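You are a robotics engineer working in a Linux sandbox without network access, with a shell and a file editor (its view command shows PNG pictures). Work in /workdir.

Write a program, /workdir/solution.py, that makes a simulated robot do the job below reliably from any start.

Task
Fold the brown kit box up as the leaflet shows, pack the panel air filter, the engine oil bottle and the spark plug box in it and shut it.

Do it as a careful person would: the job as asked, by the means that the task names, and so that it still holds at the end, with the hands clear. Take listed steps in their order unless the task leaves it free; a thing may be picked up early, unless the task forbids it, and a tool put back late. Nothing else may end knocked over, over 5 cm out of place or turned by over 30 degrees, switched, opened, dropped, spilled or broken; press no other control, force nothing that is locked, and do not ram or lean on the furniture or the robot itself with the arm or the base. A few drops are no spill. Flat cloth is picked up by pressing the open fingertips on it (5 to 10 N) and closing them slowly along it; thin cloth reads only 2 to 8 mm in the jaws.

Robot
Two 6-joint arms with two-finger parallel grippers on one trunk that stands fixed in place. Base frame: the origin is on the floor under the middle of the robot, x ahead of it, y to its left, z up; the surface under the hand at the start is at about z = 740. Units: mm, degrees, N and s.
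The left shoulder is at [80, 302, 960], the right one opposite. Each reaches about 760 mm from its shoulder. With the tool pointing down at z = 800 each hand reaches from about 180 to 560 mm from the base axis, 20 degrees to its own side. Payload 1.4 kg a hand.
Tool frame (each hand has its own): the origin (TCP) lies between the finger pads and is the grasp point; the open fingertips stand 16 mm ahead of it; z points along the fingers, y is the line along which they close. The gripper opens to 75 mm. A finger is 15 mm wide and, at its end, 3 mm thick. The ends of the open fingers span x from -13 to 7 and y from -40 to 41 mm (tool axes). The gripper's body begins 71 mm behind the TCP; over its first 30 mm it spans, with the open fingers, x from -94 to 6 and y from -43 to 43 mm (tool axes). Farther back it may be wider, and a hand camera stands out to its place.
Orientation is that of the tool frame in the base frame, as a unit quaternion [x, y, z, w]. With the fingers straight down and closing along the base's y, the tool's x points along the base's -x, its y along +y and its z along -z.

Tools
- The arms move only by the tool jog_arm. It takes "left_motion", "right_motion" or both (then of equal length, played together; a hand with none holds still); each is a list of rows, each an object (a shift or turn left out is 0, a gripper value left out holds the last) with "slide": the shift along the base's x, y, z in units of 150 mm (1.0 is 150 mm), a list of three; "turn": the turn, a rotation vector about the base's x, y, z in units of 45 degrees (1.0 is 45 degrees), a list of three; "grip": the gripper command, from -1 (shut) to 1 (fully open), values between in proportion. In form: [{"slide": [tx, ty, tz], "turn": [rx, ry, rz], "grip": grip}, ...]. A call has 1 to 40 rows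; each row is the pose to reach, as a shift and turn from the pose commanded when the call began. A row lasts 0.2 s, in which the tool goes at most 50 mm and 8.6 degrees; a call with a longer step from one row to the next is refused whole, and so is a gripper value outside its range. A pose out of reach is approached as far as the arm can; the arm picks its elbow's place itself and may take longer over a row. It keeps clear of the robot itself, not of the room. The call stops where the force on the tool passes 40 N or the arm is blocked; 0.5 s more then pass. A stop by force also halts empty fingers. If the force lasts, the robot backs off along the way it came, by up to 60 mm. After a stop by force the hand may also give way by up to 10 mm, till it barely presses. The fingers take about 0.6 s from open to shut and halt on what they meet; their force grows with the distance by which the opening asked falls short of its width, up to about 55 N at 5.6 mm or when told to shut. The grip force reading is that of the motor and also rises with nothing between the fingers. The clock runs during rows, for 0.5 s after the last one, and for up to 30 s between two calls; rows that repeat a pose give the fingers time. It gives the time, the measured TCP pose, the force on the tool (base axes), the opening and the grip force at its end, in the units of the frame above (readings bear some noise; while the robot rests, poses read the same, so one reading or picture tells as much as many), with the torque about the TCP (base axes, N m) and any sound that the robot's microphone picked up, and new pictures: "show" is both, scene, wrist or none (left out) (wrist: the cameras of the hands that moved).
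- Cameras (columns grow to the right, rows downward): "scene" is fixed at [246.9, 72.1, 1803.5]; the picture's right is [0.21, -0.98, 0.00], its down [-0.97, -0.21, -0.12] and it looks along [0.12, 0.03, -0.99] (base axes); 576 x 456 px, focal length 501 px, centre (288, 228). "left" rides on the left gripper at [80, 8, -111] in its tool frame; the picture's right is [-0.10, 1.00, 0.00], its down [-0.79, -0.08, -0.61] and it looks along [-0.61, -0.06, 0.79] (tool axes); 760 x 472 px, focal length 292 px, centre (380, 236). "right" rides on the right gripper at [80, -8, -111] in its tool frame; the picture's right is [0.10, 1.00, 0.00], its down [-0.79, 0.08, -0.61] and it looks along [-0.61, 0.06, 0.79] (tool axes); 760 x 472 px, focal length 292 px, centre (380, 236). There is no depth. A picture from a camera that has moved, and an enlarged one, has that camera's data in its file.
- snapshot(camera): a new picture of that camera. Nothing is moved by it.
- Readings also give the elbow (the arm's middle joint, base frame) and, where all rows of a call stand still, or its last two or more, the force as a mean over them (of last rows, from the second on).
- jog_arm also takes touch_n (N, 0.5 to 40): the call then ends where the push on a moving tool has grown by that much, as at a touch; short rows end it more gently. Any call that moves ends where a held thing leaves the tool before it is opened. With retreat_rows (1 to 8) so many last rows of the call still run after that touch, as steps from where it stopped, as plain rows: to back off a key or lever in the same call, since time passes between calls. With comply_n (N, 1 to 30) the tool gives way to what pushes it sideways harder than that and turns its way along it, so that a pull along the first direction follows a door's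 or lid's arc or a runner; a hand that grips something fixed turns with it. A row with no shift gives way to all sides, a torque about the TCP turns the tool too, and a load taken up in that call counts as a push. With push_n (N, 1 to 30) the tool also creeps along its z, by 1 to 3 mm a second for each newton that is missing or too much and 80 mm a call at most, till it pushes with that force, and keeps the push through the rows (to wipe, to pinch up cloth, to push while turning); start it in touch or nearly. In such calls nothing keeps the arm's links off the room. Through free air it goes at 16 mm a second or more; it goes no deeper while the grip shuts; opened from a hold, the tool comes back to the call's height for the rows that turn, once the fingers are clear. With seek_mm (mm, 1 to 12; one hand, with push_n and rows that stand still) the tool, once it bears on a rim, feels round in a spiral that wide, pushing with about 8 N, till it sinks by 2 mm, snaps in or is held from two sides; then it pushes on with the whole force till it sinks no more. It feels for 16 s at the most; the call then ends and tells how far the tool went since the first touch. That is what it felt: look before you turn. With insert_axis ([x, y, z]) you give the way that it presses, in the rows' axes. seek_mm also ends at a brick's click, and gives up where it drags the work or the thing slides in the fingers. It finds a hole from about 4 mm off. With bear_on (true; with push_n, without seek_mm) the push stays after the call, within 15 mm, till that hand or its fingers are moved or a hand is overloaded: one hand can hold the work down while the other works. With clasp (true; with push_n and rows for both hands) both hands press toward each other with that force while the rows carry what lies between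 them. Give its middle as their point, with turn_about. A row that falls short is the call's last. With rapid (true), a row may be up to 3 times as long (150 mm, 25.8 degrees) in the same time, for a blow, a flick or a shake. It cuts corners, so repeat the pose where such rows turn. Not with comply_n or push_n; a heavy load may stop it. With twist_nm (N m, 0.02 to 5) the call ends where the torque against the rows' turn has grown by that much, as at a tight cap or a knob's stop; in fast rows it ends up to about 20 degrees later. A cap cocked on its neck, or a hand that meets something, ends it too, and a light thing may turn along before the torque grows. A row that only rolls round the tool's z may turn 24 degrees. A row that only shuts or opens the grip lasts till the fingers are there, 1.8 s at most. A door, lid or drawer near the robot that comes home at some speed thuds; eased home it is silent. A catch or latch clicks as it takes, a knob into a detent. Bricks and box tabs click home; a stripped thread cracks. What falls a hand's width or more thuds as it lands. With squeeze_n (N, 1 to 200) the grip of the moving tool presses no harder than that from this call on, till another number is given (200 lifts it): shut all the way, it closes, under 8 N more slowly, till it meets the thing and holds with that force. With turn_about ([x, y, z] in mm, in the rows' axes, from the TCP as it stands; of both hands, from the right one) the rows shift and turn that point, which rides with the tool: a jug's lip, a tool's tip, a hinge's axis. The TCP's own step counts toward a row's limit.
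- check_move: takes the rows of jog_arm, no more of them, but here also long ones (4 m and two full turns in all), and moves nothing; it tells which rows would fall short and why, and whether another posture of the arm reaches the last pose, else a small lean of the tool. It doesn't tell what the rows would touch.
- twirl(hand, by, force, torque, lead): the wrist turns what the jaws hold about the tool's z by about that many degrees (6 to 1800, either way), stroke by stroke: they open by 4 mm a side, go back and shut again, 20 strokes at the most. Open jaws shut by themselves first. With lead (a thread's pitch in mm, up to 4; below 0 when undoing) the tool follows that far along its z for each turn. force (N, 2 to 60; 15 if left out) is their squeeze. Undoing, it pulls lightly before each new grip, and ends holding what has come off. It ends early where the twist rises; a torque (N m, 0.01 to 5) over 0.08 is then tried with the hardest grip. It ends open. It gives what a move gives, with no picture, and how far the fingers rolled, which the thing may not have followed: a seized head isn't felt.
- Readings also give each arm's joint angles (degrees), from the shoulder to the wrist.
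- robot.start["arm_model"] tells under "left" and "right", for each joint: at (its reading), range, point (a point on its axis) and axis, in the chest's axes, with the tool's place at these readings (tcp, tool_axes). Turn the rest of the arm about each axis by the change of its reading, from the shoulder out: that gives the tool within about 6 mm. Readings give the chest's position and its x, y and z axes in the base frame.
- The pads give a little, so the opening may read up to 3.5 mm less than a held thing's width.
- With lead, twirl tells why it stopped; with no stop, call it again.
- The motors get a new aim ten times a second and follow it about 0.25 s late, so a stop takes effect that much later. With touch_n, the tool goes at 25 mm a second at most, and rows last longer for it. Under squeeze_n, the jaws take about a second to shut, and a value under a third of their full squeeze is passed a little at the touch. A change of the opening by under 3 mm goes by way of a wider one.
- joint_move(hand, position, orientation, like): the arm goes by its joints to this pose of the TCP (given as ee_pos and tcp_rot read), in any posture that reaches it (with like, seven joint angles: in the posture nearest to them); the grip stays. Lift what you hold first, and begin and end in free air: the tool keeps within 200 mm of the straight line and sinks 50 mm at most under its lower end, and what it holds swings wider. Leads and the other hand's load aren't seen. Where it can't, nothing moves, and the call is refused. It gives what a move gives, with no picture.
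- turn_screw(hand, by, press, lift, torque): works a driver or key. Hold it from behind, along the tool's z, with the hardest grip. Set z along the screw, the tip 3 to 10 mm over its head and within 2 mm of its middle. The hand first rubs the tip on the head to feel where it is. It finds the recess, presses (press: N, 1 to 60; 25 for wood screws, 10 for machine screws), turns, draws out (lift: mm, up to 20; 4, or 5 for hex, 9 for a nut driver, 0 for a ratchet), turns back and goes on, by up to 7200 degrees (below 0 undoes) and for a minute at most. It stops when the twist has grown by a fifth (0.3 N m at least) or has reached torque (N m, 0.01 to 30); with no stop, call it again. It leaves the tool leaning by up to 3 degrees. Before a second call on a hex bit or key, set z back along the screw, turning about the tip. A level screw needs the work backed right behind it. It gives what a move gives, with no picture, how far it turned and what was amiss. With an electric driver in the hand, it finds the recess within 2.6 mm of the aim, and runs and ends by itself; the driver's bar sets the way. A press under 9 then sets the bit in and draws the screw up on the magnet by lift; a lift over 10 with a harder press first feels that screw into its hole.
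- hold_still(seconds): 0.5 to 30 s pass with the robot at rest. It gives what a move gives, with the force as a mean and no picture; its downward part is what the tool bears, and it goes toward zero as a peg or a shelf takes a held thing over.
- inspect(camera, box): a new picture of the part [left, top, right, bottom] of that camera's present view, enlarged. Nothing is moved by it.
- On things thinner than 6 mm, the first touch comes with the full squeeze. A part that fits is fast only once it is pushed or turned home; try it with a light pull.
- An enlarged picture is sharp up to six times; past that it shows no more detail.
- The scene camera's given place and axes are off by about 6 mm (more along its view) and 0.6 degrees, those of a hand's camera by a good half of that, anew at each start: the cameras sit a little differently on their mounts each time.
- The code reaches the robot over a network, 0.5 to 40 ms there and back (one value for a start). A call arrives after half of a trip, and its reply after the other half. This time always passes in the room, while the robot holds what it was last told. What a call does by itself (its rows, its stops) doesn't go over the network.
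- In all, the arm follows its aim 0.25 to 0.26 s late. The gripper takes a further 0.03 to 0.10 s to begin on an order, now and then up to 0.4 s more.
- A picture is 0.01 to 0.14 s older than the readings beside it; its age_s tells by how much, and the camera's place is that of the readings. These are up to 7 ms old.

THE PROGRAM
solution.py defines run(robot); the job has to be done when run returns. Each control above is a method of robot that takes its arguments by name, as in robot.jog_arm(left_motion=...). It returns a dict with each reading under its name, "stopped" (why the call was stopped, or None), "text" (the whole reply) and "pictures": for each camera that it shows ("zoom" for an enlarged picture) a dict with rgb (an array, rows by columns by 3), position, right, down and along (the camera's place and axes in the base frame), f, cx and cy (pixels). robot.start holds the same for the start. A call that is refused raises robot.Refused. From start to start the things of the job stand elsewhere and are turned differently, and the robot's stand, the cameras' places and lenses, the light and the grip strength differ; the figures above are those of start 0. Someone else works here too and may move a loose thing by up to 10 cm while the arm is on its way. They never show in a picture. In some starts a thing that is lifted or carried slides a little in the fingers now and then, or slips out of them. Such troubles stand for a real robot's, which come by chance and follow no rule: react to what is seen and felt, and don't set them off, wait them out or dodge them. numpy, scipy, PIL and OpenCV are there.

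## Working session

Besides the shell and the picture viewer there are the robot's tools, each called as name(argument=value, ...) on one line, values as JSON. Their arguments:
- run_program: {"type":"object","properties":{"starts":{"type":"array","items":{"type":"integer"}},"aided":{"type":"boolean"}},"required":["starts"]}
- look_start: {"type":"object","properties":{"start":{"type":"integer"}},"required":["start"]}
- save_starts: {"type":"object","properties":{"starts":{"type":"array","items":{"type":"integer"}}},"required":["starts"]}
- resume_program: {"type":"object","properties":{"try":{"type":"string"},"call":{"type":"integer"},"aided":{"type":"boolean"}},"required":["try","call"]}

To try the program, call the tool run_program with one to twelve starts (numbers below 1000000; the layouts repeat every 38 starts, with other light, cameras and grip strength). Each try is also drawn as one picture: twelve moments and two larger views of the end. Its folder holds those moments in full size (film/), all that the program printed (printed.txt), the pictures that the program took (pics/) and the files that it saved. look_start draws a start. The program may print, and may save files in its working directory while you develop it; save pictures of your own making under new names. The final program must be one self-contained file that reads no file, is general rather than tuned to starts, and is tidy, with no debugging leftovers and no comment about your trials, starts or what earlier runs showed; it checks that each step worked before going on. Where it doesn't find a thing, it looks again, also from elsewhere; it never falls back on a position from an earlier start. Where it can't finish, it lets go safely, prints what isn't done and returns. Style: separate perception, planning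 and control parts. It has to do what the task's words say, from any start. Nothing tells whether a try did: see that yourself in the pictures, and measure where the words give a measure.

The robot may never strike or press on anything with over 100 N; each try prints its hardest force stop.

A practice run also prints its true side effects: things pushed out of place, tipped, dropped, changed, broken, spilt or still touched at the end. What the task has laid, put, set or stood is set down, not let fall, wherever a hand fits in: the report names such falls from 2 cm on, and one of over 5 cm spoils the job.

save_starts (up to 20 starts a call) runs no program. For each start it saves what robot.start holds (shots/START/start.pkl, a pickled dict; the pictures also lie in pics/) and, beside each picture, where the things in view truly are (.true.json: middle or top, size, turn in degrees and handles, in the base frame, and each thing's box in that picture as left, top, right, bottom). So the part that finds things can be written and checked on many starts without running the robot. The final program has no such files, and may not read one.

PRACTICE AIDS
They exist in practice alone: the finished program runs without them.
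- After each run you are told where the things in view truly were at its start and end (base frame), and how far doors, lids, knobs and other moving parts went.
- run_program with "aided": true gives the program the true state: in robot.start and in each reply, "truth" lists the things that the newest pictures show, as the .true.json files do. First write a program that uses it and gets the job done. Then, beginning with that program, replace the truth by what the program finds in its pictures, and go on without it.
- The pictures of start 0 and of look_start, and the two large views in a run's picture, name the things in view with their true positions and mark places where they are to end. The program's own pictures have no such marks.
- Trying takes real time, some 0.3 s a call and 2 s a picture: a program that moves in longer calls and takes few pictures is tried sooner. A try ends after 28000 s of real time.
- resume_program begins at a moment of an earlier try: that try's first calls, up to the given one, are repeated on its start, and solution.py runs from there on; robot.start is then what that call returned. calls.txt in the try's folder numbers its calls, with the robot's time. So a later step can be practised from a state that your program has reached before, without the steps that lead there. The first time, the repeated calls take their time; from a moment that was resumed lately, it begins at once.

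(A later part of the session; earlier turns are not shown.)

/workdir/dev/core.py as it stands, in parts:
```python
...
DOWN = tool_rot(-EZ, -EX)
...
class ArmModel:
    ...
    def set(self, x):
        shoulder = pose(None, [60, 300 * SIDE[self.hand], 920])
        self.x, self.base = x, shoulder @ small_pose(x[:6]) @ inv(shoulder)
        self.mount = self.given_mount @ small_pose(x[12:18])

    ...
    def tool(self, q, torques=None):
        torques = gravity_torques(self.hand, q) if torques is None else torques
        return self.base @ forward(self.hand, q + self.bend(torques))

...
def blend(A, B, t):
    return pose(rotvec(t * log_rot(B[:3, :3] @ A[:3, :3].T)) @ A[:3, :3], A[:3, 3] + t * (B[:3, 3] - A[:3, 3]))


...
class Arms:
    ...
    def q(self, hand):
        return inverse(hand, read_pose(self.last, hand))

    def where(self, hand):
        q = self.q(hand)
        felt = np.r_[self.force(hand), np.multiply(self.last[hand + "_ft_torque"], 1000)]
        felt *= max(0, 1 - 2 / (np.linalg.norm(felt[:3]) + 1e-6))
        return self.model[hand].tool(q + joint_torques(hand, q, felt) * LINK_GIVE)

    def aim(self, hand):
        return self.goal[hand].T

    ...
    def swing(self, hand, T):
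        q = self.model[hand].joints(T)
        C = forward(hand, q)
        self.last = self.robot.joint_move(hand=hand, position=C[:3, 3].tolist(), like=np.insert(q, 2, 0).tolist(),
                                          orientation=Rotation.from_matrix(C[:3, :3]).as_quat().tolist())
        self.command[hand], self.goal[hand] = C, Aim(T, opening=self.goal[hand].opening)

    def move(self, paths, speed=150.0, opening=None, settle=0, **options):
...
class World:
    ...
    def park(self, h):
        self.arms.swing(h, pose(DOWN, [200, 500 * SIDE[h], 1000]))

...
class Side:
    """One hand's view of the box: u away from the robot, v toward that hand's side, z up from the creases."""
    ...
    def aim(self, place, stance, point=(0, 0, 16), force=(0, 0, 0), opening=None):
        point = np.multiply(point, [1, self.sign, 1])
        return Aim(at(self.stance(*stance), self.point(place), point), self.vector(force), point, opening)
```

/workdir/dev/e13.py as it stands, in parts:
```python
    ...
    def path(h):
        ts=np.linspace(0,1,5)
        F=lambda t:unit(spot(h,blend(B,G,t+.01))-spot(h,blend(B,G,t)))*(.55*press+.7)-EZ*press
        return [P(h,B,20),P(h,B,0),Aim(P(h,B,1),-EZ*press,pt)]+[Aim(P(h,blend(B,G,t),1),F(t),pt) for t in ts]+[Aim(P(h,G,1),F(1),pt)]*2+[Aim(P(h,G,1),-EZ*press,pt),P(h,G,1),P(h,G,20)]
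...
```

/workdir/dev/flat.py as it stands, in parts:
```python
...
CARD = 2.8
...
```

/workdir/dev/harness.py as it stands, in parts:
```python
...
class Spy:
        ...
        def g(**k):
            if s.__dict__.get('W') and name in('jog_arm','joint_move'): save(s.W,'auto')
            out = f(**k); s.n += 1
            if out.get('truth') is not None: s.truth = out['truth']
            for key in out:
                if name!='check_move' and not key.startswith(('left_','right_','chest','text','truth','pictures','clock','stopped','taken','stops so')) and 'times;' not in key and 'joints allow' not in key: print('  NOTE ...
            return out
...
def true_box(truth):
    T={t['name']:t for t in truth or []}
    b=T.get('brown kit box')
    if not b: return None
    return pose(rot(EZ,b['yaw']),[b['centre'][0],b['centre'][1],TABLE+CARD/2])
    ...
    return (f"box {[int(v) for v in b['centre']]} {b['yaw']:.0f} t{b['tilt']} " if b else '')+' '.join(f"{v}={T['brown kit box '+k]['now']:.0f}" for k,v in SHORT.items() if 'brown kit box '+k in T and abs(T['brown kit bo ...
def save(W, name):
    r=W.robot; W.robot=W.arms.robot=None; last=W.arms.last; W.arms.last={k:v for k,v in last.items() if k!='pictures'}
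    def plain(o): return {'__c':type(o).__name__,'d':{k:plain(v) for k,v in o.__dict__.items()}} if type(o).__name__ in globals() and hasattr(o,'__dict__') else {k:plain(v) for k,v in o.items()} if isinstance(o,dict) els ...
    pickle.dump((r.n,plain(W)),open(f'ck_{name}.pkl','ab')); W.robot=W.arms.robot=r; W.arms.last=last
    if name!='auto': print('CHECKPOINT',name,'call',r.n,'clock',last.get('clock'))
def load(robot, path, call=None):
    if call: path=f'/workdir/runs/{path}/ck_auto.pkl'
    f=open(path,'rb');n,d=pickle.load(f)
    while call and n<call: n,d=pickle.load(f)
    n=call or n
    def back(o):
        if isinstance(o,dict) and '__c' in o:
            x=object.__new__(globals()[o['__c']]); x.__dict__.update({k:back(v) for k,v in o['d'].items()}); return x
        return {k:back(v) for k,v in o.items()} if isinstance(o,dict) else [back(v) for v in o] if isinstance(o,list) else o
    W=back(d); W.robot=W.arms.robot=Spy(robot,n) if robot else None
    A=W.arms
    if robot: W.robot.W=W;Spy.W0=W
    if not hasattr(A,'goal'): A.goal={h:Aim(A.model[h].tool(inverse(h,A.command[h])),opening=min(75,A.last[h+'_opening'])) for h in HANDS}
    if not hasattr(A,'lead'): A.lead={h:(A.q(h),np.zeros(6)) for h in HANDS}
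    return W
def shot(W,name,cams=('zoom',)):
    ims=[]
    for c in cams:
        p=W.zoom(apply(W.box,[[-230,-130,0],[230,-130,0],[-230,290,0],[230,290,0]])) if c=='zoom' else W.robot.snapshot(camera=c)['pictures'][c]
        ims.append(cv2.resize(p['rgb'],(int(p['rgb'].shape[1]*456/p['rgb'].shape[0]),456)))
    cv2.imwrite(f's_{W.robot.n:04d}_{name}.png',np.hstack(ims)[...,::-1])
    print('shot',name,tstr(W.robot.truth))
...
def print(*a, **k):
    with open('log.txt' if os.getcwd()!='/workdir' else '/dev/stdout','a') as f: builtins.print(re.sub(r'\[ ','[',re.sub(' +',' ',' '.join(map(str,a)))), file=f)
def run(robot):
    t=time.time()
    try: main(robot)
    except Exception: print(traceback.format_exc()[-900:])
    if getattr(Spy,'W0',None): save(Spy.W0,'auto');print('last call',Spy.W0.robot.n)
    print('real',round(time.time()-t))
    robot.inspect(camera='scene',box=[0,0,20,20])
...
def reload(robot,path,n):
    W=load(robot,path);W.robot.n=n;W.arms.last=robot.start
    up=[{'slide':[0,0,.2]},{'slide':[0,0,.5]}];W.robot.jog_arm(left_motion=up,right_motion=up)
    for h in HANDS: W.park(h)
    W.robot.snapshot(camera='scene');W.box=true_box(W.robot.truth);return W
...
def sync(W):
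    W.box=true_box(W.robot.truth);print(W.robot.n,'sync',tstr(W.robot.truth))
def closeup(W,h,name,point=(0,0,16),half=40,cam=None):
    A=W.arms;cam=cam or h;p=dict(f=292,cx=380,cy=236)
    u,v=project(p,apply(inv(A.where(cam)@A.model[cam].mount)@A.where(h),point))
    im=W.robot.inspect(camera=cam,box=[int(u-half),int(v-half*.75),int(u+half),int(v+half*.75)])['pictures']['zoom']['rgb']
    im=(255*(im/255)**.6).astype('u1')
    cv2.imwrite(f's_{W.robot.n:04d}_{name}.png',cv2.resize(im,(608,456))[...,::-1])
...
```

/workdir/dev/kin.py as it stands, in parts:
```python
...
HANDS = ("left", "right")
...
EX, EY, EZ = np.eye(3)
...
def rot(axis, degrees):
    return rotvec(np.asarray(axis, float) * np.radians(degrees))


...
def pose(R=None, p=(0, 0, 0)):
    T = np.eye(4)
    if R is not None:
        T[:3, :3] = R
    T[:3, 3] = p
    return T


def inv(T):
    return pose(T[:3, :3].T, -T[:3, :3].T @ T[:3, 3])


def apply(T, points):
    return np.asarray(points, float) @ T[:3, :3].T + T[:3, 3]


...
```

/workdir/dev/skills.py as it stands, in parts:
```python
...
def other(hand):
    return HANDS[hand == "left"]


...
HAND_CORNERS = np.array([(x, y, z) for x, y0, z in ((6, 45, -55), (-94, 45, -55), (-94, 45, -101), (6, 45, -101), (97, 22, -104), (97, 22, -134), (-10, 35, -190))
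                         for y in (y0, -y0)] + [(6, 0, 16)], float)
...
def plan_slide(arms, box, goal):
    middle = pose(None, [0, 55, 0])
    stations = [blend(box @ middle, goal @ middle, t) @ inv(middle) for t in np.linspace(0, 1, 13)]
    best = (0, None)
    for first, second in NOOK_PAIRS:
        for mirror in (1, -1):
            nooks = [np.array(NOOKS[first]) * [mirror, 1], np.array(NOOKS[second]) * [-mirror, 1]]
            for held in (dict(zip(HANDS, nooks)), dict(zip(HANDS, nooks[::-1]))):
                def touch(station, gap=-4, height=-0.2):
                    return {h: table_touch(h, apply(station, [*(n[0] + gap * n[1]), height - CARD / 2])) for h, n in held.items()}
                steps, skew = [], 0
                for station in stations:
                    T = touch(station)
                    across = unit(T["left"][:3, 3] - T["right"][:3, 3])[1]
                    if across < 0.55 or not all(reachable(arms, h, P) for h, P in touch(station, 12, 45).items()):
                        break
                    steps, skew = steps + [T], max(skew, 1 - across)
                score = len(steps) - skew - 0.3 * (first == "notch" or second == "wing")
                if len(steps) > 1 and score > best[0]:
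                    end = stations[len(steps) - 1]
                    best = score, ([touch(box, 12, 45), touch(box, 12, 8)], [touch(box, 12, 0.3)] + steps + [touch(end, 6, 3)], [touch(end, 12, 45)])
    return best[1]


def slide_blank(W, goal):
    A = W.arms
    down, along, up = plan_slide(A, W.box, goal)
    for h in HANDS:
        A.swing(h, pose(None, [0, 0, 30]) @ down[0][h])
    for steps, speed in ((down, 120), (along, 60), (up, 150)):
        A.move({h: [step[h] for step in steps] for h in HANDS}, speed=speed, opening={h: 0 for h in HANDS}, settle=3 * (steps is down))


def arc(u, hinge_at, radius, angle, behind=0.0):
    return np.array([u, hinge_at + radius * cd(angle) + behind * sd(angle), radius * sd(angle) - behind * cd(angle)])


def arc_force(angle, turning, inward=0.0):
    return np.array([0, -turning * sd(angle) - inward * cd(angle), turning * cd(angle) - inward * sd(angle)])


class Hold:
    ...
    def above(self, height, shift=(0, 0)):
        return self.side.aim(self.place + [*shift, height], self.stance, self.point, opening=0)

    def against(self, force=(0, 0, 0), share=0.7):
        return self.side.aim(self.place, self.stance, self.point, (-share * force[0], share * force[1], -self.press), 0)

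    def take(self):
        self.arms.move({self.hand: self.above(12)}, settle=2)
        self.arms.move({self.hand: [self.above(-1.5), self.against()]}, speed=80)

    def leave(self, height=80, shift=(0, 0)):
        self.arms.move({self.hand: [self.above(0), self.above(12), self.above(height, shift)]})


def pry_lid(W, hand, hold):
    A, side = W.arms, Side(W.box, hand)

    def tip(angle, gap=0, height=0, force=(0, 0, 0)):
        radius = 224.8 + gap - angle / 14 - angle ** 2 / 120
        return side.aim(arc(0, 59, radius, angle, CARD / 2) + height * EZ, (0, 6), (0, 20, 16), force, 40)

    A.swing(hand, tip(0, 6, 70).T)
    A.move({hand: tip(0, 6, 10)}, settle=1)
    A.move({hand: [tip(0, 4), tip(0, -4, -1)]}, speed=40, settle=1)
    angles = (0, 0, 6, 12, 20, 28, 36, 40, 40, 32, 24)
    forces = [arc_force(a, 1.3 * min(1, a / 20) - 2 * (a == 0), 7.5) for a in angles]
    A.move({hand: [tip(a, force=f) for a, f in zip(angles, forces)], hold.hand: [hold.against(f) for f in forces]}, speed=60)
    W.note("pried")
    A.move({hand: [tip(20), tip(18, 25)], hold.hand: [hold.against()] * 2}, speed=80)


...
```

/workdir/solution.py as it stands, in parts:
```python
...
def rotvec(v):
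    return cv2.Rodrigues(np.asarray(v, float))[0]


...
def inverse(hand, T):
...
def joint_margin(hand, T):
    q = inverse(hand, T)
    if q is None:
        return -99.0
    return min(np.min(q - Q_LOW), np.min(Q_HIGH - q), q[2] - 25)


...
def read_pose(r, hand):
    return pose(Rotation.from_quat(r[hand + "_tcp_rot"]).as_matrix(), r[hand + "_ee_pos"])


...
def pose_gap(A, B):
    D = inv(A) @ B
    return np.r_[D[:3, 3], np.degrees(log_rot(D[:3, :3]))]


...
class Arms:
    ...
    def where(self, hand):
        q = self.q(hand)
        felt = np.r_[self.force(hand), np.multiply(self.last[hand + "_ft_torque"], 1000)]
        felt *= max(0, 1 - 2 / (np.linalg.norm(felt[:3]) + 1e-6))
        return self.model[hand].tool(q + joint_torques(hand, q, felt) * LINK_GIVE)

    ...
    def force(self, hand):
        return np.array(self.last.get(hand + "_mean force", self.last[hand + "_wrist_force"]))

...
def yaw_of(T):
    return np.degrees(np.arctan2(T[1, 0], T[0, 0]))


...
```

```bash
cd /workdir; python3 - <<'E'
s=open('dev/skills.py').read()
a=s.index('def slide_blank');b=s.index('def arc(')
s=s[:a]+'''def raised(T, height):
    return pose(None, [0, 0, height]) @ T


def feel_table(A, poses):
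    """Lowers the fingertips from just above the given poses; gives how much higher than there the table is."""
    A.move({h: raised(T, 3) for h, T in poses.items()}, speed=40)
    free, found = {h: A.force(h)[2] for h in poses}, {}
    for depth in (-2.5, -4.5, -7):
        A.move({h: raised(T, depth) for h, T in poses.items() if h not in found}, speed=20)
        for h in set(poses) - set(found):
            push = A.force(h)[2] - free[h]
            height = A.model[h].tool(A.q(h))[2, 3] - poses[h][2, 3]
            if push > 3.5 or height - depth > 1.8 or depth < -6:
                found[h] = height + 0.08 * push
    return found


def slide_blank(W, goal):
    A = W.arms
    first, along, last = plan_slide(A, W.box, goal)
    for h in HANDS:
        A.swing(h, raised(first[h], 75))
    A.move({h: raised(first[h], 10) for h in HANDS}, opening={h: 0 for h in HANDS}, settle=3)
    level = feel_table(A, first)
    print(level)
    A.move({h: [raised(step[h], level[h] - 0.2) for step in [first] + along] for h in HANDS}, speed=60)
    W.note([apply(inv(true_box(W.robot.truth))@A.where(h),(0,0,16)) for h in HANDS])
    A.move({h: [raised(blend(along[-1][h], last[h], 0.5), 3), raised(last[h], 50)] for h in HANDS})


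'''+s[b:]
s=s.replace("gap=-4, height=-0.2","gap=-4, height=0")
s=s.replace("([touch(box, 12, 45), touch(box, 12, 8)], [touch(box, 12, 0.3)] + steps + [touch(end, 6, 3)], [touch(end, 12, 45)])","(touch(box, 14), steps, touch(end, 14))")
open('dev/skills.py','w').write(s)
E
cat > dev/e16.py <<'E'
def main(robot):
    W=load(robot,'033_start26',call=42);A=W.arms;robot=W.robot
    robot.snapshot(camera='scene');sync(W)
    slide_blank(W,pose(rot(EZ,180),[410,0,741.4]))
    for h in HANDS: W.park(h)
    robot.snapshot(camera='scene');sync(W)
    hold=Hold(W,'right',30,20,(15,20));A.swing('right',hold.above(80).T);hold.take()
    hand='left';side=Side(W.box,hand)
    for k,(pitch,lean,thrust) in enumerate(((0,6,14),(0,6,18))):
        tip=lambda angle,gap=0,height=0,force=(0,0,0):side.aim(arc(30,59,58.4+gap,angle,CARD/2)+height*EZ,(pitch,lean),(0,20,16),force,40)
        if k==0: A.swing(hand,tip(0,5,70).T)
        A.move({hand:[tip(0,5,40),tip(0,5,10)],'right':[hold.against()]*2},settle=1)
        z=feel_table(A,{hand:tip(0,4).T})[hand]
        A.move({hand:[tip(0,4,z-.8),tip(0,-8,z-.8)]},speed=40);W.note(f'touch {z:.1f}')
        for a in (0,4,9,14,20,30,45):
            force=arc_force(a,4.7*min(1,a/12)-3*(a==0),thrust)
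            A.move({hand:tip(a,0,z,force),'right':hold.against(force)},speed=50);W.note(a)
            if a>3 and A.last['left_opening']<40.1: break
        else: break
E
./mk dev/e16.py
```

```text
(no output)
```

resume_program(try="033_start26", call=42, aided=true)

```text
start 26: the program ran to its end; ended at 61 s after 8 calls; force stops 0; side effects: none; picture: runs/039_start26/film.png
truly, at the start (base frame, mm): brown kit box middle [351.0, -29.0, 741.0], turned -103.0 degrees; panel air filter middle [518.0, 199.0, 750.0], turned 10.0 degrees; brown kit box inside top [355.0, -29.0, 743.0], turned -103.0 degrees; engine oil bottle middle [455.0, -308.0, 752.0], turned 67.0 degrees; spark plug box middle [294.0, 295.0, 752.0], turned -84.0 degrees; brown kit box right outer wall middle [324.0, -148.0, 741.0], turned to -0.0 degrees (shut 90.0, open 0.0); brown kit box right wall top middle [317.0, -180.0, 741.0], turned to 0.0 degrees (shut 90.0, open 0.0); brown kit box right front ear middle [241.0, -123.0, 741.0], turned to -0.0 degrees (shut 90.0, open 0.0); brown kit box right inner wall middle [310.0, -211.0, 741.0], turned to 0.0 degrees (shut 90.0, open 0.0); brown kit box right back ear middle [410.0, -161.0, 741.0], turned to 0.0 degrees (shut 90.0, open 0.0); brown kit box front wall middle [265.0, -10.0, 741.0], turned to 0.0 degrees (shut 90.0, open 0.0); brown kit box back wall middle [437.0, -48.0, 741.0], turned to -0.0 degrees (shut 90.0, open 0.0); brown kit box left front ear middle [292.0, 104.0, 741.0], turned to -0.0 degrees (shut 90.0, open 0.0); brown kit box right lid wing middle [500.0, -168.0, 741.0], turned to 0.0 degrees (shut 90.0, open 0.0); brown kit box lid middle [521.0, -67.0, 741.0], turned to -0.0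 degrees (shut 90.0, open 0.0); brown kit box left outer wall middle [378.0, 91.0, 741.0], turned to -0.0 degrees (shut 90.0, open 0.0)
truly, at the end (base frame, mm): brown kit box middle [403.0, 4.0, 742.0], turned -157.0 degrees; panel air filter middle [541.0, 205.0, 750.0], turned 34.0 degrees; brown kit box inside top [404.0, 0.0, 743.0], turned -157.0 degrees; engine oil bottle middle [447.0, -323.0, 752.0], turned 72.0 degrees; spark plug box middle [294.0, 295.0, 752.0], turned -84.0 degrees; brown kit box left front ear middle [475.0, 130.0, 742.0], turned to 0.1 degrees (shut 90.0, open 0.0); brown kit box right lid wing middle [378.0, -198.0, 742.0], turned to 0.0 degrees (shut 90.0, open 0.0); brown kit box left wall top middle [545.0, 66.0, 742.0], turned to -0.1 degrees (shut 90.0, open 0.0); brown kit box left inner wall middle [574.0, 78.0, 742.0], turned to 0.1 degrees (shut 90.0, open 0.0); brown kit box left outer wall middle [515.0, 53.0, 742.0], turned to 0.0 degrees (shut 90.0, open 0.0); brown kit box tuck flap middle [505.0, -232.0, 742.0], turned to 0.0 degrees (shut 90.0, open 0.0); brown kit box lid middle [472.0, -156.0, 742.0], turned to 0.0 degrees (shut 90.0, open 0.0); brown kit box right back ear middle [331.0, -122.0, 742.0], turned to 0.0 degrees (shut 90.0, open 0.0); brown kit box front wall middle [368.0, 84.0, 742.0], turned to 0.1 degrees (shut 90.0, open 0.0); brown kit box left back ear middle [544.0, -29.0, 742.0], turned to 0.0 degrees (shut 90.0, open 0.0); brown kit box back wall middle [438.0, -77.0, 742.0], turned to -0.0 degrees (shut 90.0, open 0.0)
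truly, parts that move: brown kit box right outer wall turns from 90 (shut) to 0 (open) degrees: -0 at the start, -0 to -0 on the way, 0 at the end; brown kit box right wall top turns from 90 (shut) to 0 (open) degrees: 0 at the start, 0 to 0 on the way, 0 at the end; brown kit box right front ear turns from 90 (shut) to 0 (open) degrees: -0 at the start, -0 to -0 on the way, 0 at the end; brown kit box right inner wall turns from 90 (shut) to 0 (open) degrees: 0 at the start, 0 to 0 on the way, 0 at the end; brown kit box right back ear turns from 90 (shut) to 0 (open) degrees: 0 at the start, 0 to 0 on the way, 0 at the end; brown kit box front wall turns from 90 (shut) to 0 (open) degrees: 0 at the start, 0 to 0.1 on the way, 0.1 at the end; brown kit box back wall turns from 90 (shut) to 0 (open) degrees: -0 at the start, -0 to -0 on the way, -0 at the end; brown kit box left front ear turns from 90 (shut) to 0 (open) degrees: -0 at the start, -0 to 0.1 on the way, 0.1 at the end
```

```bash
cd /workdir; ./lg
```

```text
runs/039_start26
43 sync box [403, 4, 742] -157 t0 
Traceback (most recent call last):
 File "solution.py", line 791, in run
 try: main(robot)
 ~~~~^^^^^^^
 File "solution.py", line 827, in main
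 slide_blank(W,pose(rot(EZ,180),[410,0,741.4]))
 ~~~~~~~~~~~^^^^^^^^^^^^^^^^^^^^^^^^^^^^^^^^^^^
 File "solution.py", line 572, in slide_blank
 level = feel_table(A, first)
 File "solution.py", line 557, in feel_table
 A.move({h: raised(T, depth) for h, T in poses.items() if h not in found}, speed=20)
 ~~~~~~^^^^^^^^^^^^^^^^^^^^^^^^^^^^^^^^^^^^^^^^^^^^^^^^^^^^^^^^^^^^^^^^^^^^^^^^^^^^^
 File "solution.py", line 345, in move
 for k in range(1, len(next(iter(paths.values())))):
 ~~~~^^^^^^^^^^^^^^^^^^^^^^
StopIteration

last call 49
real 9
```

```bash
cd /workdir; python3 - <<'E'
s=open('dev/skills.py').read()
s=s.replace('''                found[h] = height + 0.08 * push
''','''                found[h] = height + 0.08 * push
        if len(found) == len(poses):
            break
''')
open('dev/skills.py','w').write(s)
s=open('dev/harness.py').read()
s=s.replace("    if robot: W.robot.W=W;Spy.W0=W\n","    if robot: W.robot.W=W;Spy.W0=W\n    if type(robot).__name__=='Fake': robot.attach(W)\n")
s=s.replace("def save(W, name):\n","def save(W, name):\n    if os.getcwd()=='/workdir': return\n")
s=s.replace("def shot(W,name,cams=('zoom',)):\n","def shot(W,name,cams=('zoom',)):\n    if os.getcwd()=='/workdir': return\n")
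s=s.replace("half=40,cam=None):\n","half=40,cam=None):\n    if os.getcwd()=='/workdir': return\n")
s=s.replace("print(traceback.format_exc()[-900:])","print(*[f'{f.name}:{f.lineno}' for f in traceback.extract_tb(e.__traceback__)],repr(e)[:300])").replace("except Exception:","except Exception as e:")
open('dev/harness.py','w').write(s)
E
cat > dev/fake.py <<'E'
import sys;sys.path.insert(0,'/workdir')
import solution as S,numpy as np
from solution import *
import builtins
class Fake:
    class Refused(Exception): pass
    start={}
    def attach(s,W): s.W=W;s.C=dict(W.arms.command);s.op={h:W.arms.goal[h].opening for h in HANDS};s.t=0;s.seen=set();s.start=s.reply()
    def reply(s):
        r={'stopped':None,'clock':s.t,'truth':[dict(name='brown kit box',centre=s.W.box[:3,3],yaw=yaw_of(s.W.box),tilt=0)]+getattr(S,'FAKE_ITEMS',[])}
        for h in HANDS: r.update({h+'_ee_pos':s.C[h][:3,3],h+'_tcp_rot':Rotation.from_matrix(s.C[h][:3,:3]).as_quat(),h+'_wrist_force':[0,0,0],h+'_ft_torque':[0,0,0],h+'_opening':s.op[h]+.5,h+'_grip_force':0})
        return r
    def check(s,h,T):
        c=apply(T,HAND_CORNERS);pl=np.hypot((c[:,0]-150).clip(0),(abs(c[:,2]-830)-45).clip(0)).min();m=joint_margin(h,T);n=s.W.robot.n
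        if (m<6 or pl<22) and (n,h) not in s.seen: s.seen.add((n,h));builtins.print('!',n+1,h,'margin',round(m),'plate',round(pl),inverse(h,T))
    def jog_arm(s,**k):
        for h in HANDS:
            C=P=s.C[h]
            for row in k.get(h+'_motion',[]):
                T=pose(rotvec(np.array(row.get('turn',[0,0,0]))*np.pi/4)@C[:3,:3],C[:3,3]+150*np.array(row.get('slide',[0,0,0])));g=pose_gap(P,T);P=T
                assert np.linalg.norm(g[:3])<50 and np.linalg.norm(g[3:])<8.6,('step',g);s.check(h,T)
                if 'grip' in row: s.op[h]=(row['grip']+1)*37.5
            s.C[h]=P
        s.t+=.5+.2*len(k.get('left_motion') or k['right_motion']);return s.reply()
    def joint_move(s,hand,position,orientation,like): s.C[hand]=pose(Rotation.from_quat(orientation).as_matrix(),position);s.check(hand,s.C[hand]);s.t+=2;return s.reply()
    def hold_still(s,seconds): s.t+=seconds;return s.reply()
    def snapshot(s,camera): return s.reply()
if '-v' not in sys.argv: S.print=lambda *a:0
f=Fake();S.main(f);builtins.print('dry ok',round(f.t),'s')
E
echo 'python3 dev/fake.py 2>&1 | tail -${N:-12}' >> mk; ./mk dev/e16.py
```

```text
dry ok 36 s
```

resume_program(try="033_start26", call=42, aided=true)

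```text
start 26: the program ran to its end; ended at 96 s after 39 calls; force stops 0; side effects: kit box is still touched; kit box front is still touched; picture: runs/040_start26/film.png
truly, at the start (base frame, mm): brown kit box middle [351.0, -29.0, 741.0], turned -103.0 degrees; panel air filter middle [518.0, 199.0, 750.0], turned 10.0 degrees; brown kit box inside top [355.0, -29.0, 743.0], turned -103.0 degrees; engine oil bottle middle [455.0, -308.0, 752.0], turned 67.0 degrees; spark plug box middle [294.0, 295.0, 752.0], turned -84.0 degrees; brown kit box right outer wall middle [324.0, -148.0, 741.0], turned to -0.0 degrees (shut 90.0, open 0.0); brown kit box right wall top middle [317.0, -180.0, 741.0], turned to 0.0 degrees (shut 90.0, open 0.0); brown kit box right front ear middle [241.0, -123.0, 741.0], turned to -0.0 degrees (shut 90.0, open 0.0); brown kit box right inner wall middle [310.0, -211.0, 741.0], turned to 0.0 degrees (shut 90.0, open 0.0); brown kit box right back ear middle [410.0, -161.0, 741.0], turned to 0.0 degrees (shut 90.0, open 0.0); brown kit box front wall middle [265.0, -10.0, 741.0], turned to 0.0 degrees (shut 90.0, open 0.0); brown kit box back wall middle [437.0, -48.0, 741.0], turned to -0.0 degrees (shut 90.0, open 0.0); brown kit box left front ear middle [292.0, 104.0, 741.0], turned to -0.0 degrees (shut 90.0, open 0.0); brown kit box right lid wing middle [500.0, -168.0, 741.0], turned to 0.0 degrees (shut 90.0, open 0.0); brown kit box lid middle [521.0, -67.0, 741.0], turned to -0.0 degrees (shut 90.0, open 0.0); brown kit box left outer wall middle [378.0, 91.0, 741.0], turned to -0.0 degrees (shut 90.0, open 0.0)
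truly, at the end (base frame, mm): brown kit box middle [412.0, -29.0, 741.0], turned -180.0 degrees; panel air filter middle [541.0, 205.0, 750.0], turned 34.0 degrees; brown kit box inside top [412.0, -33.0, 743.0], turned -180.0 degrees; engine oil bottle middle [445.0, -353.0, 752.0], turned 61.0 degrees; spark plug box middle [294.0, 295.0, 752.0], turned -84.0 degrees; brown kit box front wall middle [412.0, 49.0, 764.0], turned to 50.1 degrees (shut 90.0, open 0.0); brown kit box left front ear middle [528.0, 48.0, 763.0], turned to 0.3 degrees (shut 90.0, open 0.0); brown kit box left outer wall middle [534.0, -29.0, 742.0], turned to 0.2 degrees (shut 90.0, open 0.0); brown kit box back wall middle [412.0, -117.0, 741.0], turned to 0.0 degrees (shut 90.0, open 0.0); brown kit box left wall top middle [567.0, -29.0, 742.0], turned to -0.0 degrees (shut 90.0, open 0.0); brown kit box left back ear middle [528.0, -116.0, 742.0], turned to 0.4 degrees (shut 90.0, open 0.0); brown kit box right front ear middle [296.0, 48.0, 763.0], turned to -0.0 degrees (shut 90.0, open 0.0); brown kit box right outer wall middle [289.0, -29.0, 742.0], turned to 0.2 degrees (shut 90.0, open 0.0); brown kit box left inner wall middle [599.0, -29.0, 742.0], turned to 0.1 degrees (shut 90.0, open 0.0); brown kit box right back ear middle [296.0, -116.0, 742.0], turned to 0.3 degrees (shut 90.0, open 0.0); brown kit box right wall top middle [257.0, -29.0, 742.0], turned to -0.0 degrees (shut 90.0, open 0.0)
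truly, parts that move: brown kit box right outer wall turns from 90 (shut) to 0 (open) degrees: -0 at the start, -0 to 0.3 on the way, 0.2 at the end; brown kit box right wall top turns from 90 (shut) to 0 (open) degrees: 0 at the start, -0.1 to 0 on the way, -0 at the end; brown kit box right front ear turns from 90 (shut) to 0 (open) degrees: -0 at the start, -0 to -0 on the way, -0 at the end; brown kit box right inner wall turns from 90 (shut) to 0 (open) degrees: 0 at the start, 0 to 0 on the way, -0 at the end; brown kit box right back ear turns from 90 (shut) to 0 (open) degrees: 0 at the start, 0 to 0.3 on the way, 0.3 at the end; brown kit box front wall turns from 90 (shut) to 0 (open) degrees: 0 at the start, 0 to 50.1 on the way, 50.1 at the end; brown kit box back wall turns from 90 (shut) to 0 (open) degrees: -0 at the start, -0 to 0.1 on the way, 0 at the end; brown kit box left front ear turns from 90 (shut) to 0 (open) degrees: -0 at the start, -0 to 0.3 on the way, 0.3 at the end
```

```bash
cd /workdir; ./lg
```

```text
runs/040_start26
43 sync box [403, 4, 742] -157 t0 
{'right': np.float64(-1.337697041807187), 'left': np.float64(-1.9072995859381199)}
50 [array([-145.9, -65.9, -0.9]), array([90.4, 228.4, -2. ])] l e[3 3 2] F[1 -4 0] o0.0 r e[2 4 1] F[-2 -2 -1] o0.0 box [415, 0, 742] -179 t0 
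54 sync box [415, 0, 742] -179 t0 
63 touch -2.1 l e[-3 6 1] F[3 -4 -3] o40.1 r e[-1 0 -1] F[1 1 -19] o0.0 box [415, 0, 741] -179 t0 
64 0 l e[0 -3 1] F[-4 -11 -3] o41.2 r e[-2 0 -1] F[2 -10 -19] o0.0 box [415, 0, 741] -179 t0 
65 4 l e[-3 -2 0] F[2 -13 3] o41.2 r e[-2 -1 -1] F[1 -9 -19] o0.0 box [415, 0, 741] -179 t0 F=3
66 9 l e[-2 -2 0] F[-1 -13 3] o41.4 r e[-2 -1 -1] F[1 -10 -17] o0.0 box [415, 0, 741] -179 t0 F=8
67 14 l e[1 -3 1] F[-6 -11 2] o41.4 r e[-2 -1 -1] F[1 -10 -16] o0.0 box [415, 0, 741] -179 t0 F=14
68 20 l e[-2 -1 0] F[-1 -15 2] o41.4 r e[-2 -2 -1] F[0 -8 -17] o0.0 box [415, 0, 741] -179 t0 F=18
69 30 l e[0 -49 7] F[-2 0 2] o39.9 r e[-2 -3 -1] F[0 -8 -16] o0.0 box [415, 1, 741] -179 t0 F=5
73 touch -1.6 l e[-3 6 1] F[3 -5 -3] o40.1 r e[0 -2 -1] F[0 2 -18] o0.0 box [415, 1, 741] -179 t0 F=5
74 0 l e[-1 -17 2] F[-3 -10 0] o41.2 r e[-5 -10 -1] F[0 -6 -12] o0.0 box [413, -12, 742] -179 t0 F=6
75 4 l e[-3 -24 4] F[1 -12 1] o40.9 r e[-5 -10 -1] F[-1 -7 -12] o0.0 box [413, -20, 741] -180 t0 F=12
76 9 l e[-3 -26 4] F[0 -11 1] o40.9 r e[-6 -11 -1] F[1 -7 -11] o0.0 box [413, -20, 741] -180 t0 F=17
77 14 l e[-4 -31 5] F[2 -10 2] o40.7 r e[-7 -14 -1] F[0 -4 -10] o0.0 box [412, -24, 741] -180 t0 F=22
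78 20 l e[-4 -36 4] F[0 -8 2] o40.7 r e[-6 -14 -1] F[-1 -4 -11] o0.0 box [412, -29, 741] -180 t0 F=28
79 30 l e[-3 -36 3] F[0 -8 1] o40.7 r e[-6 -14 -1] F[-1 -5 -11] o0.0 box [412, -29, 741] -180 t0 F=37
80 45 l e[-4 -37 0] F[1 -6 0] o40.5 r e[-7 -13 -2] F[2 -5 -10] o0.0 box [412, -29, 741] -180 t0 F=50
last call 80
real 71
```

```bash
cd /workdir; python3 - <<'E'
s=open('dev/skills.py').read()
s=s.replace('''    print(level)
''','').replace('''    W.note([apply(inv(true_box(W.robot.truth))@A.where(h),(0,0,16)) for h in HANDS])
''','')
a=s.index('def pry_lid(')
s=s[:a]+'''def pry_front(W, hand, hold):
    A, side = W.arms, Side(W.box, hand)

    def tip(angle, gap=0, height=0, force=(0, 0, 0)):
        return side.aim(arc(-25, 59, 58.4 + gap, angle, CARD / 2) + height * EZ, (0, 5.5), (0, 20, 16), force, 40)

    A.swing(hand, tip(0, 6, 70).T)
    A.move({hand: tip(0, 5, 10)}, settle=1)
    level = feel_table(A, {hand: tip(0, 5).T})[hand]
    for top, thrust in ((19, 14), (32, 12)):
        A.move({hand: [tip(0, 5, level - 1), tip(0, -8, level - 1)]}, speed=40)
        angles = np.r_[0, np.linspace(0, top, 4)]
        forces = [arc_force(a, 4.7 * min(1, a / 12) - 3 * (a == 0), thrust) for a in angles]
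        A.move({hand: [tip(a, 0, level, f) for a, f in zip(angles, forces)], hold.hand: [hold.against(f) for f in forces]}, speed=90)
        W.note("pried")
        A.move({hand: [tip(top / 3, force=arc_force(0, 0, 6)), tip(top / 3, 6)], hold.hand: [hold.against()] * 2}, speed=80)
        W.note("set")
    A.move({hand: tip(0, 8, 45)})


def under(side, v, z=4):
    return side.aim((-20, v, z), (35, 58), (6, 0, 16), opening=0)


def slip_under_lid(W, hand):
    A, side, front = W.arms, Side(W.box, hand), Side(W.box, other(hand))
    A.swing(hand, under(side, 320, 90).T)
    press = [front.aim((-25, 104, z), (0, 5.5), opening=0) for z in (45, 45, 20, 0)]
    A.move({front.hand: press, hand: [under(side, 310, z) for z in (60, 30, 8, 8)]}, speed=80)
    W.note("seesaw")
    A.move({hand: under(side, 262, 8)})
    A.move({front.hand: press[0]}, speed=80)
    W.note("under")


def raise_wall(W, hand, hold, lean_over):
    A, side = W.arms, Side(W.box, hand)

    def tip(angle, push=0, radius=49):
        stance = np.interp(angle, (20, 138), (35, 25)), np.interp(angle, (20, 138), (58, lean_over))
        return side.aim(arc(-20, 59, radius, angle, 4), stance, (6, 0, 16), arc_force(angle, push), 0)

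    A.move({hand: under(side, 104)}, speed=80)
    W.note("in")
    for angles in (np.arange(20, 60, 10), np.arange(60, 100, 10), (100, 110, 120, 130, 138)):
        A.move({hand: [tip(a, 5.3) for a in angles], hold.hand: [hold.against(arc_force(a, 5.3)) for a in angles]}, speed=80)
        W.note(angles[-1])
    A.last = W.robot.hold_still(seconds=8)
    angles = np.arange(130, 60, -12)
    A.move({hand: [tip(a) for a in angles], hold.hand: [hold.against() for a in angles]}, speed=100)
    W.note("back")
'''
open('dev/skills.py','w').write(s)
E
cat > dev/e16.py <<'E'
def main(robot):
    W=load(robot,'040_start26',call=53);A=W.arms;robot=W.robot
    robot.snapshot(camera='scene');sync(W)
    hold=Hold(W,'right',-25,20,(15,25),press=22);A.swing('right',hold.above(80).T);hold.take()
    pry_front(W,'left',hold)
    hold.leave()
    slip_under_lid(W,'right')
    hold=Hold(W,'left',-20,15,(20,55),(6,2,16));A.move({'left':hold.above(50)});hold.take();W.note('held')
    raise_wall(W,'right',hold,35)
    shot(W,'a')
E
./mk dev/e16.py
```

```text
dry ok 50 s
```

resume_program(try="040_start26", call=53, aided=true)

```text
start 26: the program ran to its end; ended at 118 s after 32 calls; force stops 0; side effects: kit box is still touched; picture: runs/041_start26/film.png
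truly, at the start (base frame, mm): brown kit box middle [351.0, -29.0, 741.0], turned -103.0 degrees; panel air filter middle [518.0, 199.0, 750.0], turned 10.0 degrees; brown kit box inside top [355.0, -29.0, 743.0], turned -103.0 degrees; engine oil bottle middle [455.0, -308.0, 752.0], turned 67.0 degrees; spark plug box middle [294.0, 295.0, 752.0], turned -84.0 degrees; brown kit box right outer wall middle [324.0, -148.0, 741.0], turned to -0.0 degrees (shut 90.0, open 0.0); brown kit box right wall top middle [317.0, -180.0, 741.0], turned to 0.0 degrees (shut 90.0, open 0.0); brown kit box right front ear middle [241.0, -123.0, 741.0], turned to -0.0 degrees (shut 90.0, open 0.0); brown kit box right inner wall middle [310.0, -211.0, 741.0], turned to 0.0 degrees (shut 90.0, open 0.0); brown kit box right back ear middle [410.0, -161.0, 741.0], turned to 0.0 degrees (shut 90.0, open 0.0); brown kit box front wall middle [265.0, -10.0, 741.0], turned to 0.0 degrees (shut 90.0, open 0.0); brown kit box back wall middle [437.0, -48.0, 741.0], turned to -0.0 degrees (shut 90.0, open 0.0); brown kit box left front ear middle [292.0, 104.0, 741.0], turned to -0.0 degrees (shut 90.0, open 0.0); brown kit box right lid wing middle [500.0, -168.0, 741.0], turned to 0.0 degrees (shut 90.0, open 0.0); brown kit box lid middle [521.0, -67.0, 741.0], turned to -0.0 degrees (shut 90.0, open 0.0); brown kit box left outer wall middle [378.0, 91.0, 741.0], turned to -0.0 degrees (shut 90.0, open 0.0)
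truly, at the end (base frame, mm): brown kit box middle [415.0, 0.0, 741.0], turned -179.0 degrees; panel air filter middle [541.0, 205.0, 750.0], turned 34.0 degrees; brown kit box inside top [415.0, -4.0, 743.0], turned -179.0 degrees; engine oil bottle middle [447.0, -326.0, 752.0], turned 72.0 degrees; spark plug box middle [294.0, 295.0, 752.0], turned -84.0 degrees; brown kit box back wall middle [417.0, -88.0, 741.0], turned to -0.0 degrees (shut 90.0, open 0.0); brown kit box front wall middle [413.0, 87.0, 746.0], turned to 8.4 degrees (shut 90.0, open 0.0); brown kit box lid middle [419.0, -174.0, 742.0], turned to 0.0 degrees (shut 90.0, open 0.0); brown kit box right outer wall middle [292.0, -3.0, 742.0], turned to 0.0 degrees (shut 90.0, open 0.0); brown kit box right back ear middle [301.0, -89.0, 742.0], turned to 0.0 degrees (shut 90.0, open 0.0); brown kit box right front ear middle [297.0, 84.0, 746.0], turned to 0.0 degrees (shut 90.0, open 0.0); brown kit box right lid wing middle [315.0, -178.0, 742.0], turned to 0.0 degrees (shut 90.0, open 0.0); brown kit box right wall top middle [260.0, -3.0, 742.0], turned to -0.0 degrees (shut 90.0, open 0.0); brown kit box left outer wall middle [537.0, 3.0, 742.0], turned to 0.0 degrees (shut 90.0, open 0.0); brown kit box left front ear middle [529.0, 89.0, 746.0], turned to -0.0 degrees (shut 90.0, open 0.0); brown kit box left back ear middle [533.0, -84.0, 742.0], turned to 0.0 degrees (shut 90.0, open 0.0)
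truly, parts that move: brown kit box right outer wall turns from 90 (shut) to 0 (open) degrees: -0 at the start, -0 to -0 on the way, 0 at the end; brown kit box right wall top turns from 90 (shut) to 0 (open) degrees: 0 at the start, 0 to 0 on the way, -0 at the end; brown kit box right front ear turns from 90 (shut) to 0 (open) degrees: -0 at the start, -0 to -0 on the way, 0 at the end; brown kit box right inner wall turns from 90 (shut) to 0 (open) degrees: 0 at the start, 0 to 0 on the way, -0 at the end; brown kit box right back ear turns from 90 (shut) to 0 (open) degrees: 0 at the start, 0 to 0 on the way, 0 at the end; brown kit box front wall turns from 90 (shut) to 0 (open) degrees: 0 at the start, 0 to 32.4 on the way, 8.4 at the end; brown kit box back wall turns from 90 (shut) to 0 (open) degrees: -0 at the start, -1.4 to -0 on the way, -0 at the end; brown kit box left front ear turns from 90 (shut) to 0 (open) degrees: -0 at the start, -0 to 0.1 on the way, -0 at the end
```

```bash
cd /workdir; ./lg
```

```text
runs/041_start26
54 sync box [415, 0, 742] -179 t0 
64 pried l e[-4 -1 -1] F[1 -15 3] o41.6 r e[-2 -1 -1] F[1 -10 -22] o0.0 box [415, 0, 741] -179 t0 F=18
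65 set l e[0 -1 -1] F[-3 2 1] o40.1 r e[-2 0 -1] F[1 -1 -20] o0.0 box [415, 0, 741] -179 t0 F=5
67 pried l e[-1 -4 0] F[-4 -9 0] o41.2 r e[-2 -1 -1] F[1 -8 -20] o0.0 box [415, 0, 741] -179 t0 F=32
68 set l e[0 -1 -1] F[-3 2 1] o40.1 r e[-2 1 -1] F[1 -1 -19] o0.0 box [415, 0, 741] -179 t0 F=13
72 seesaw l e[-1 -1 1] F[0 0 -3] o0.0 r e[1 0 0] F[1 0 -1] o0.0 box [415, 0, 743] -179 t1 F=2
74 under l e[-1 -1 0] F[1 0 1] o0.0 r e[0 0 0] F[0 -1 1] o0.0 box [415, 0, 742] -179 t0 F=8
77 held l e[0 1 -3] F[0 1 -16] o0.0 r e[0 0 1] F[0 1 1] o0.0 box [415, 0, 741] -179 t0 F=8
78 in l e[0 2 -3] F[-1 1 -16] o0.0 r e[1 0 0] F[0 0 -1] o0.0 box [415, 0, 741] -179 t0 F=8
79 50 l e[0 1 -3] F[1 -3 -16] o0.0 r e[-1 -11 14] F[0 0 2] o0.0 box [415, 0, 741] -179 t0 F=8
80 90 l e[0 0 -3] F[-1 -1 -16] o0.0 r e[-3 -12 8] F[0 0 1] o0.0 box [415, 0, 741] -179 t0 F=8
81 138 l e[0 0 -2] F[0 0 -17] o0.0 r e[-5 -2 -2] F[0 -1 0] o0.0 box [415, 0, 741] -179 t0 F=8
83 back l e[0 1 -3] F[-1 0 -17] o0.0 r e[-1 0 -1] F[1 0 -1] o0.0 box [415, 0, 741] -179 t0 F=8
shot a box [415, 0, 741] -179 t0 F=8
last call 84
real 90
```

```bash
cd /workdir; python3 - <<'E'
s=open('dev/skills.py').read()
a=s.index('def pry_front(');b=s.index('def raise_wall(')
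s=s[:a]+'''def pry(W, hand, hold, u, hinge_at, length, lift, stages, curl=0.0):
    A, side = W.arms, Side(W.box, hand)

    def tip(angle, gap=0, height=0, force=(0, 0, 0)):
        radius = length * (1 - curl * (angle / 40) ** 2) + gap
        return side.aim(arc(u, hinge_at, radius, angle, CARD / 2) + height * EZ, (0, 5.5), (0, 20, 16), force, 40)

    A.swing(hand, tip(0, 6, 70).T)
    A.move({hand: tip(0, 5, 10)}, settle=1)
    level = feel_table(A, {hand: tip(0, 5).T})[hand]
    for top, thrust in stages:
        A.move({hand: [tip(0, 5, level - 1), tip(0, -8, level - 1)]}, speed=40)
        angles = np.r_[0, np.linspace(0, top, 5)]
        forces = [arc_force(a, lift * min(1, a / 14) - 3 * (a == 0), thrust) for a in angles]
        A.move({hand: [tip(a, 0, level, f) for a, f in zip(angles, forces)], hold.hand: [hold.against(f) for f in forces]}, speed=90)
        W.note("pried")
        A.move({hand: [tip(top / 3, force=arc_force(0, 0, thrust / 2)), tip(top / 4, 8)], hold.hand: [hold.against()] * 2}, speed=80)
        W.note("set")


def under(side, v, z=3, u=-20):
    return side.aim((u, v, z), (35, 58), (6, 0, 16), opening=0)


'''+s[b:]
s=s.replace("def raise_wall(W, hand, hold, lean_over):","def raise_wall(W, hand, hold, edge, lean_over):")
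s=s.replace("    A.move({hand: under(side, 104)}, speed=80)\n","    A.move({hand: [under(side, edge + 20, 25), under(side, edge + 10)]})\n    A.move({hand: under(side, 104)}, speed=80)\n")
open('dev/skills.py','w').write(s)
E
cat > dev/e16.py <<'E'
def main(robot):
    W=load(robot,'041_start26',call=70);A=W.arms;robot=W.robot
    robot.snapshot(camera='scene');sync(W)
    A.swing('right',pose(DOWN,[400,-280,850]))
    hold=Hold(W,'left',-20,15,(20,55),(6,2,16));A.move({'left':hold.above(50)});hold.take();robot.snapshot(camera='right')
    pry(W,'right',hold,-20,59,224.8,1.3,((26,7.5),(42,7)),.08)
    raise_wall(W,'right',hold,284,35)
    shot(W,'a')
E
./mk dev/e16.py
```

```text
dry ok 46 s
```

resume_program(try="041_start26", call=70, aided=true)

```text
start 26: the program ran to its end; ended at 120 s after 19 calls; force stops 1, the hardest at 47 N; side effects: kit box back is still touched; kit box flap is still touched; picture: runs/042_start26/film.png
truly, at the start (base frame, mm): brown kit box middle [351.0, -29.0, 741.0], turned -103.0 degrees; panel air filter middle [518.0, 199.0, 750.0], turned 10.0 degrees; brown kit box inside top [355.0, -29.0, 743.0], turned -103.0 degrees; engine oil bottle middle [455.0, -308.0, 752.0], turned 67.0 degrees; spark plug box middle [294.0, 295.0, 752.0], turned -84.0 degrees; brown kit box right outer wall middle [324.0, -148.0, 741.0], turned to -0.0 degrees (shut 90.0, open 0.0); brown kit box right wall top middle [317.0, -180.0, 741.0], turned to 0.0 degrees (shut 90.0, open 0.0); brown kit box right front ear middle [241.0, -123.0, 741.0], turned to -0.0 degrees (shut 90.0, open 0.0); brown kit box right inner wall middle [310.0, -211.0, 741.0], turned to 0.0 degrees (shut 90.0, open 0.0); brown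 kit box right back ear middle [410.0, -161.0, 741.0], turned to 0.0 degrees (shut 90.0, open 0.0); brown kit box front wall middle [265.0, -10.0, 741.0], turned to 0.0 degrees (shut 90.0, open 0.0); brown kit box back wall middle [437.0, -48.0, 741.0], turned to -0.0 degrees (shut 90.0, open 0.0); brown kit box left front ear middle [292.0, 104.0, 741.0], turned to -0.0 degrees (shut 90.0, open 0.0); brown kit box right lid wing middle [500.0, -168.0, 741.0], turned to 0.0 degrees (shut 90.0, open 0.0); brown kit box lid middle [521.0, -67.0, 741.0], turned to -0.0 degrees (shut 90.0, open 0.0); brown kit box left outer wall middle [378.0, 91.0, 741.0], turned to -0.0 degrees (shut 90.0, open 0.0)
truly, at the end (base frame, mm): brown kit box middle [445.0, 89.0, 743.0], turned 177.0 degrees; panel air filter middle [558.0, 240.0, 750.0], turned 34.0 degrees; brown kit box inside top [445.0, 85.0, 744.0], turned 177.0 degrees; engine oil bottle middle [447.0, -327.0, 752.0], turned 72.0 degrees; spark plug box middle [294.0, 295.0, 752.0], turned -84.0 degrees; brown kit box back wall middle [441.0, 1.0, 745.0], turned to 1.2 degrees (shut 90.0, open 0.0); brown kit box tuck flap middle [435.0, -149.0, 816.0], turned to 1.7 degrees (shut 90.0, open 0.0); brown kit box lid middle [438.0, -78.0, 774.0], turned to 27.3 degrees (shut 90.0, open 0.0); brown kit box right lid wing middle [334.0, -74.0, 775.0], turned to 0.0 degrees (shut 90.0, open 0.0); brown kit box right back ear middle [325.0, 7.0, 745.0], turned to 1.0 degrees (shut 90.0, open 0.0); brown kit box right outer wall middle [323.0, 94.0, 743.0], turned to 0.1 degrees (shut 90.0, open 0.0); brown kit box right wall top middle [290.0, 96.0, 743.0], turned to -0.0 degrees (shut 90.0, open 0.0); brown kit box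 front wall middle [449.0, 176.0, 747.0], turned to 11.3 degrees (shut 90.0, open 0.0); brown kit box left lid wing middle [541.0, -83.0, 775.0], turned to 0.0 degrees (shut 90.0, open 0.0); brown kit box left back ear middle [557.0, -3.0, 745.0], turned to 1.3 degrees (shut 90.0, open 0.0); brown kit box right front ear middle [333.0, 180.0, 746.0], turned to 0.0 degrees (shut 90.0, open 0.0)
truly, parts that move: brown kit box right outer wall turns from 90 (shut) to 0 (open) degrees: -0 at the start, -0 to 0.1 on the way, 0.1 at the end; brown kit box right wall top turns from 90 (shut) to 0 (open) degrees: 0 at the start, 0 to 0 on the way, -0 at the end; brown kit box right front ear turns from 90 (shut) to 0 (open) degrees: -0 at the start, -0 to -0 on the way, 0 at the end; brown kit box right inner wall turns from 90 (shut) to 0 (open) degrees: 0 at the start, 0 to 0 on the way, -0 at the end; brown kit box right back ear turns from 90 (shut) to 0 (open) degrees: 0 at the start, 0 to 1 on the way, 1 at the end; brown kit box front wall turns from 90 (shut) to 0 (open) degrees: 0 at the start, 0 to 32.4 on the way, 11.3 at the end; brown kit box back wall turns from 90 (shut) to 0 (open) degrees: -0 at the start, -0 to 8.6 on the way, 1.2 at the end; brown kit box left front ear turns from 90 (shut) to 0 (open) degrees: -0 at the start, -0 to -0 on the way, -0 at the end
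```

```bash
cd /workdir; ./lg
```

```text
runs/042_start26
71 sync box [415, 0, 741] -179 t0 F=13
82 pried l e[0 1 -3] F[1 -6 -16] o0.0 r e[0 4 0] F[-1 -9 -1] o40.3 box [415, 0, 741] -179 t0 F=13 B=9 lid=21 tuck=7
83 set l e[-1 2 -3] F[0 -1 -16] o0.0 r e[0 1 -2] F[-4 0 2] o39.7 box [415, 0, 741] -179 t0 F=13 lid=5 tuck=1
85 pried l e[0 1 -3] F[1 -4 -17] o0.0 r e[0 -2 1] F[0 -5 -3] o39.9 box [415, 0, 741] -179 t0 F=13 lid=54 tuck=6
86 set l e[-1 2 -4] F[1 0 -15] o0.0 r e[-1 1 -1] F[1 1 -1] o39.7 box [415, 0, 741] -179 t0 F=13 lid=18 tuck=1
run:797 main:837 raise_wall:638 move:368 RuntimeError('stopped in row 12 (right hand): the force on the tool passed its limit at 47 N (the readings are from after the stop); the commanded pose is now the measured one')
last call 88
real 60
```

```bash
cd /workdir; python3 - <<'E'
s=open('dev/skills.py').read()
s=s.replace("def raise_wall(W, hand, hold, edge, lean_over):","def raise_wall(W, hand, hold, edge, entry, lean_over):")
s=s.replace("def tip(angle, push=0, radius=49):","def tip(angle, push=0):\n        radius = np.interp(angle, (5, 55), (entry, 49))")
s=s.replace("under(side, 104)","under(side, 59 + entry)")
s=s.replace("(np.arange(20, 60, 10), ","((10,), (20, 30), (40, 50), ")
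s=s.replace("[tip(a, 5.3) for a","[tip(a, min(5.3, a / 4)) for a")
open('dev/skills.py','w').write(s)
E
cat > dev/e16.py <<'E'
def main(robot):
    W=load(robot,'042_start26',call=86);A=W.arms;robot=W.robot
    hold=Hold(W,'left',-20,15,(20,55),(6,2,16));robot.snapshot(camera='scene')
    raise_wall(W,'right',hold,284,66,35)
    shot(W,'a')
E
./mk dev/e16.py
```

```text
dry ok 20 s
```

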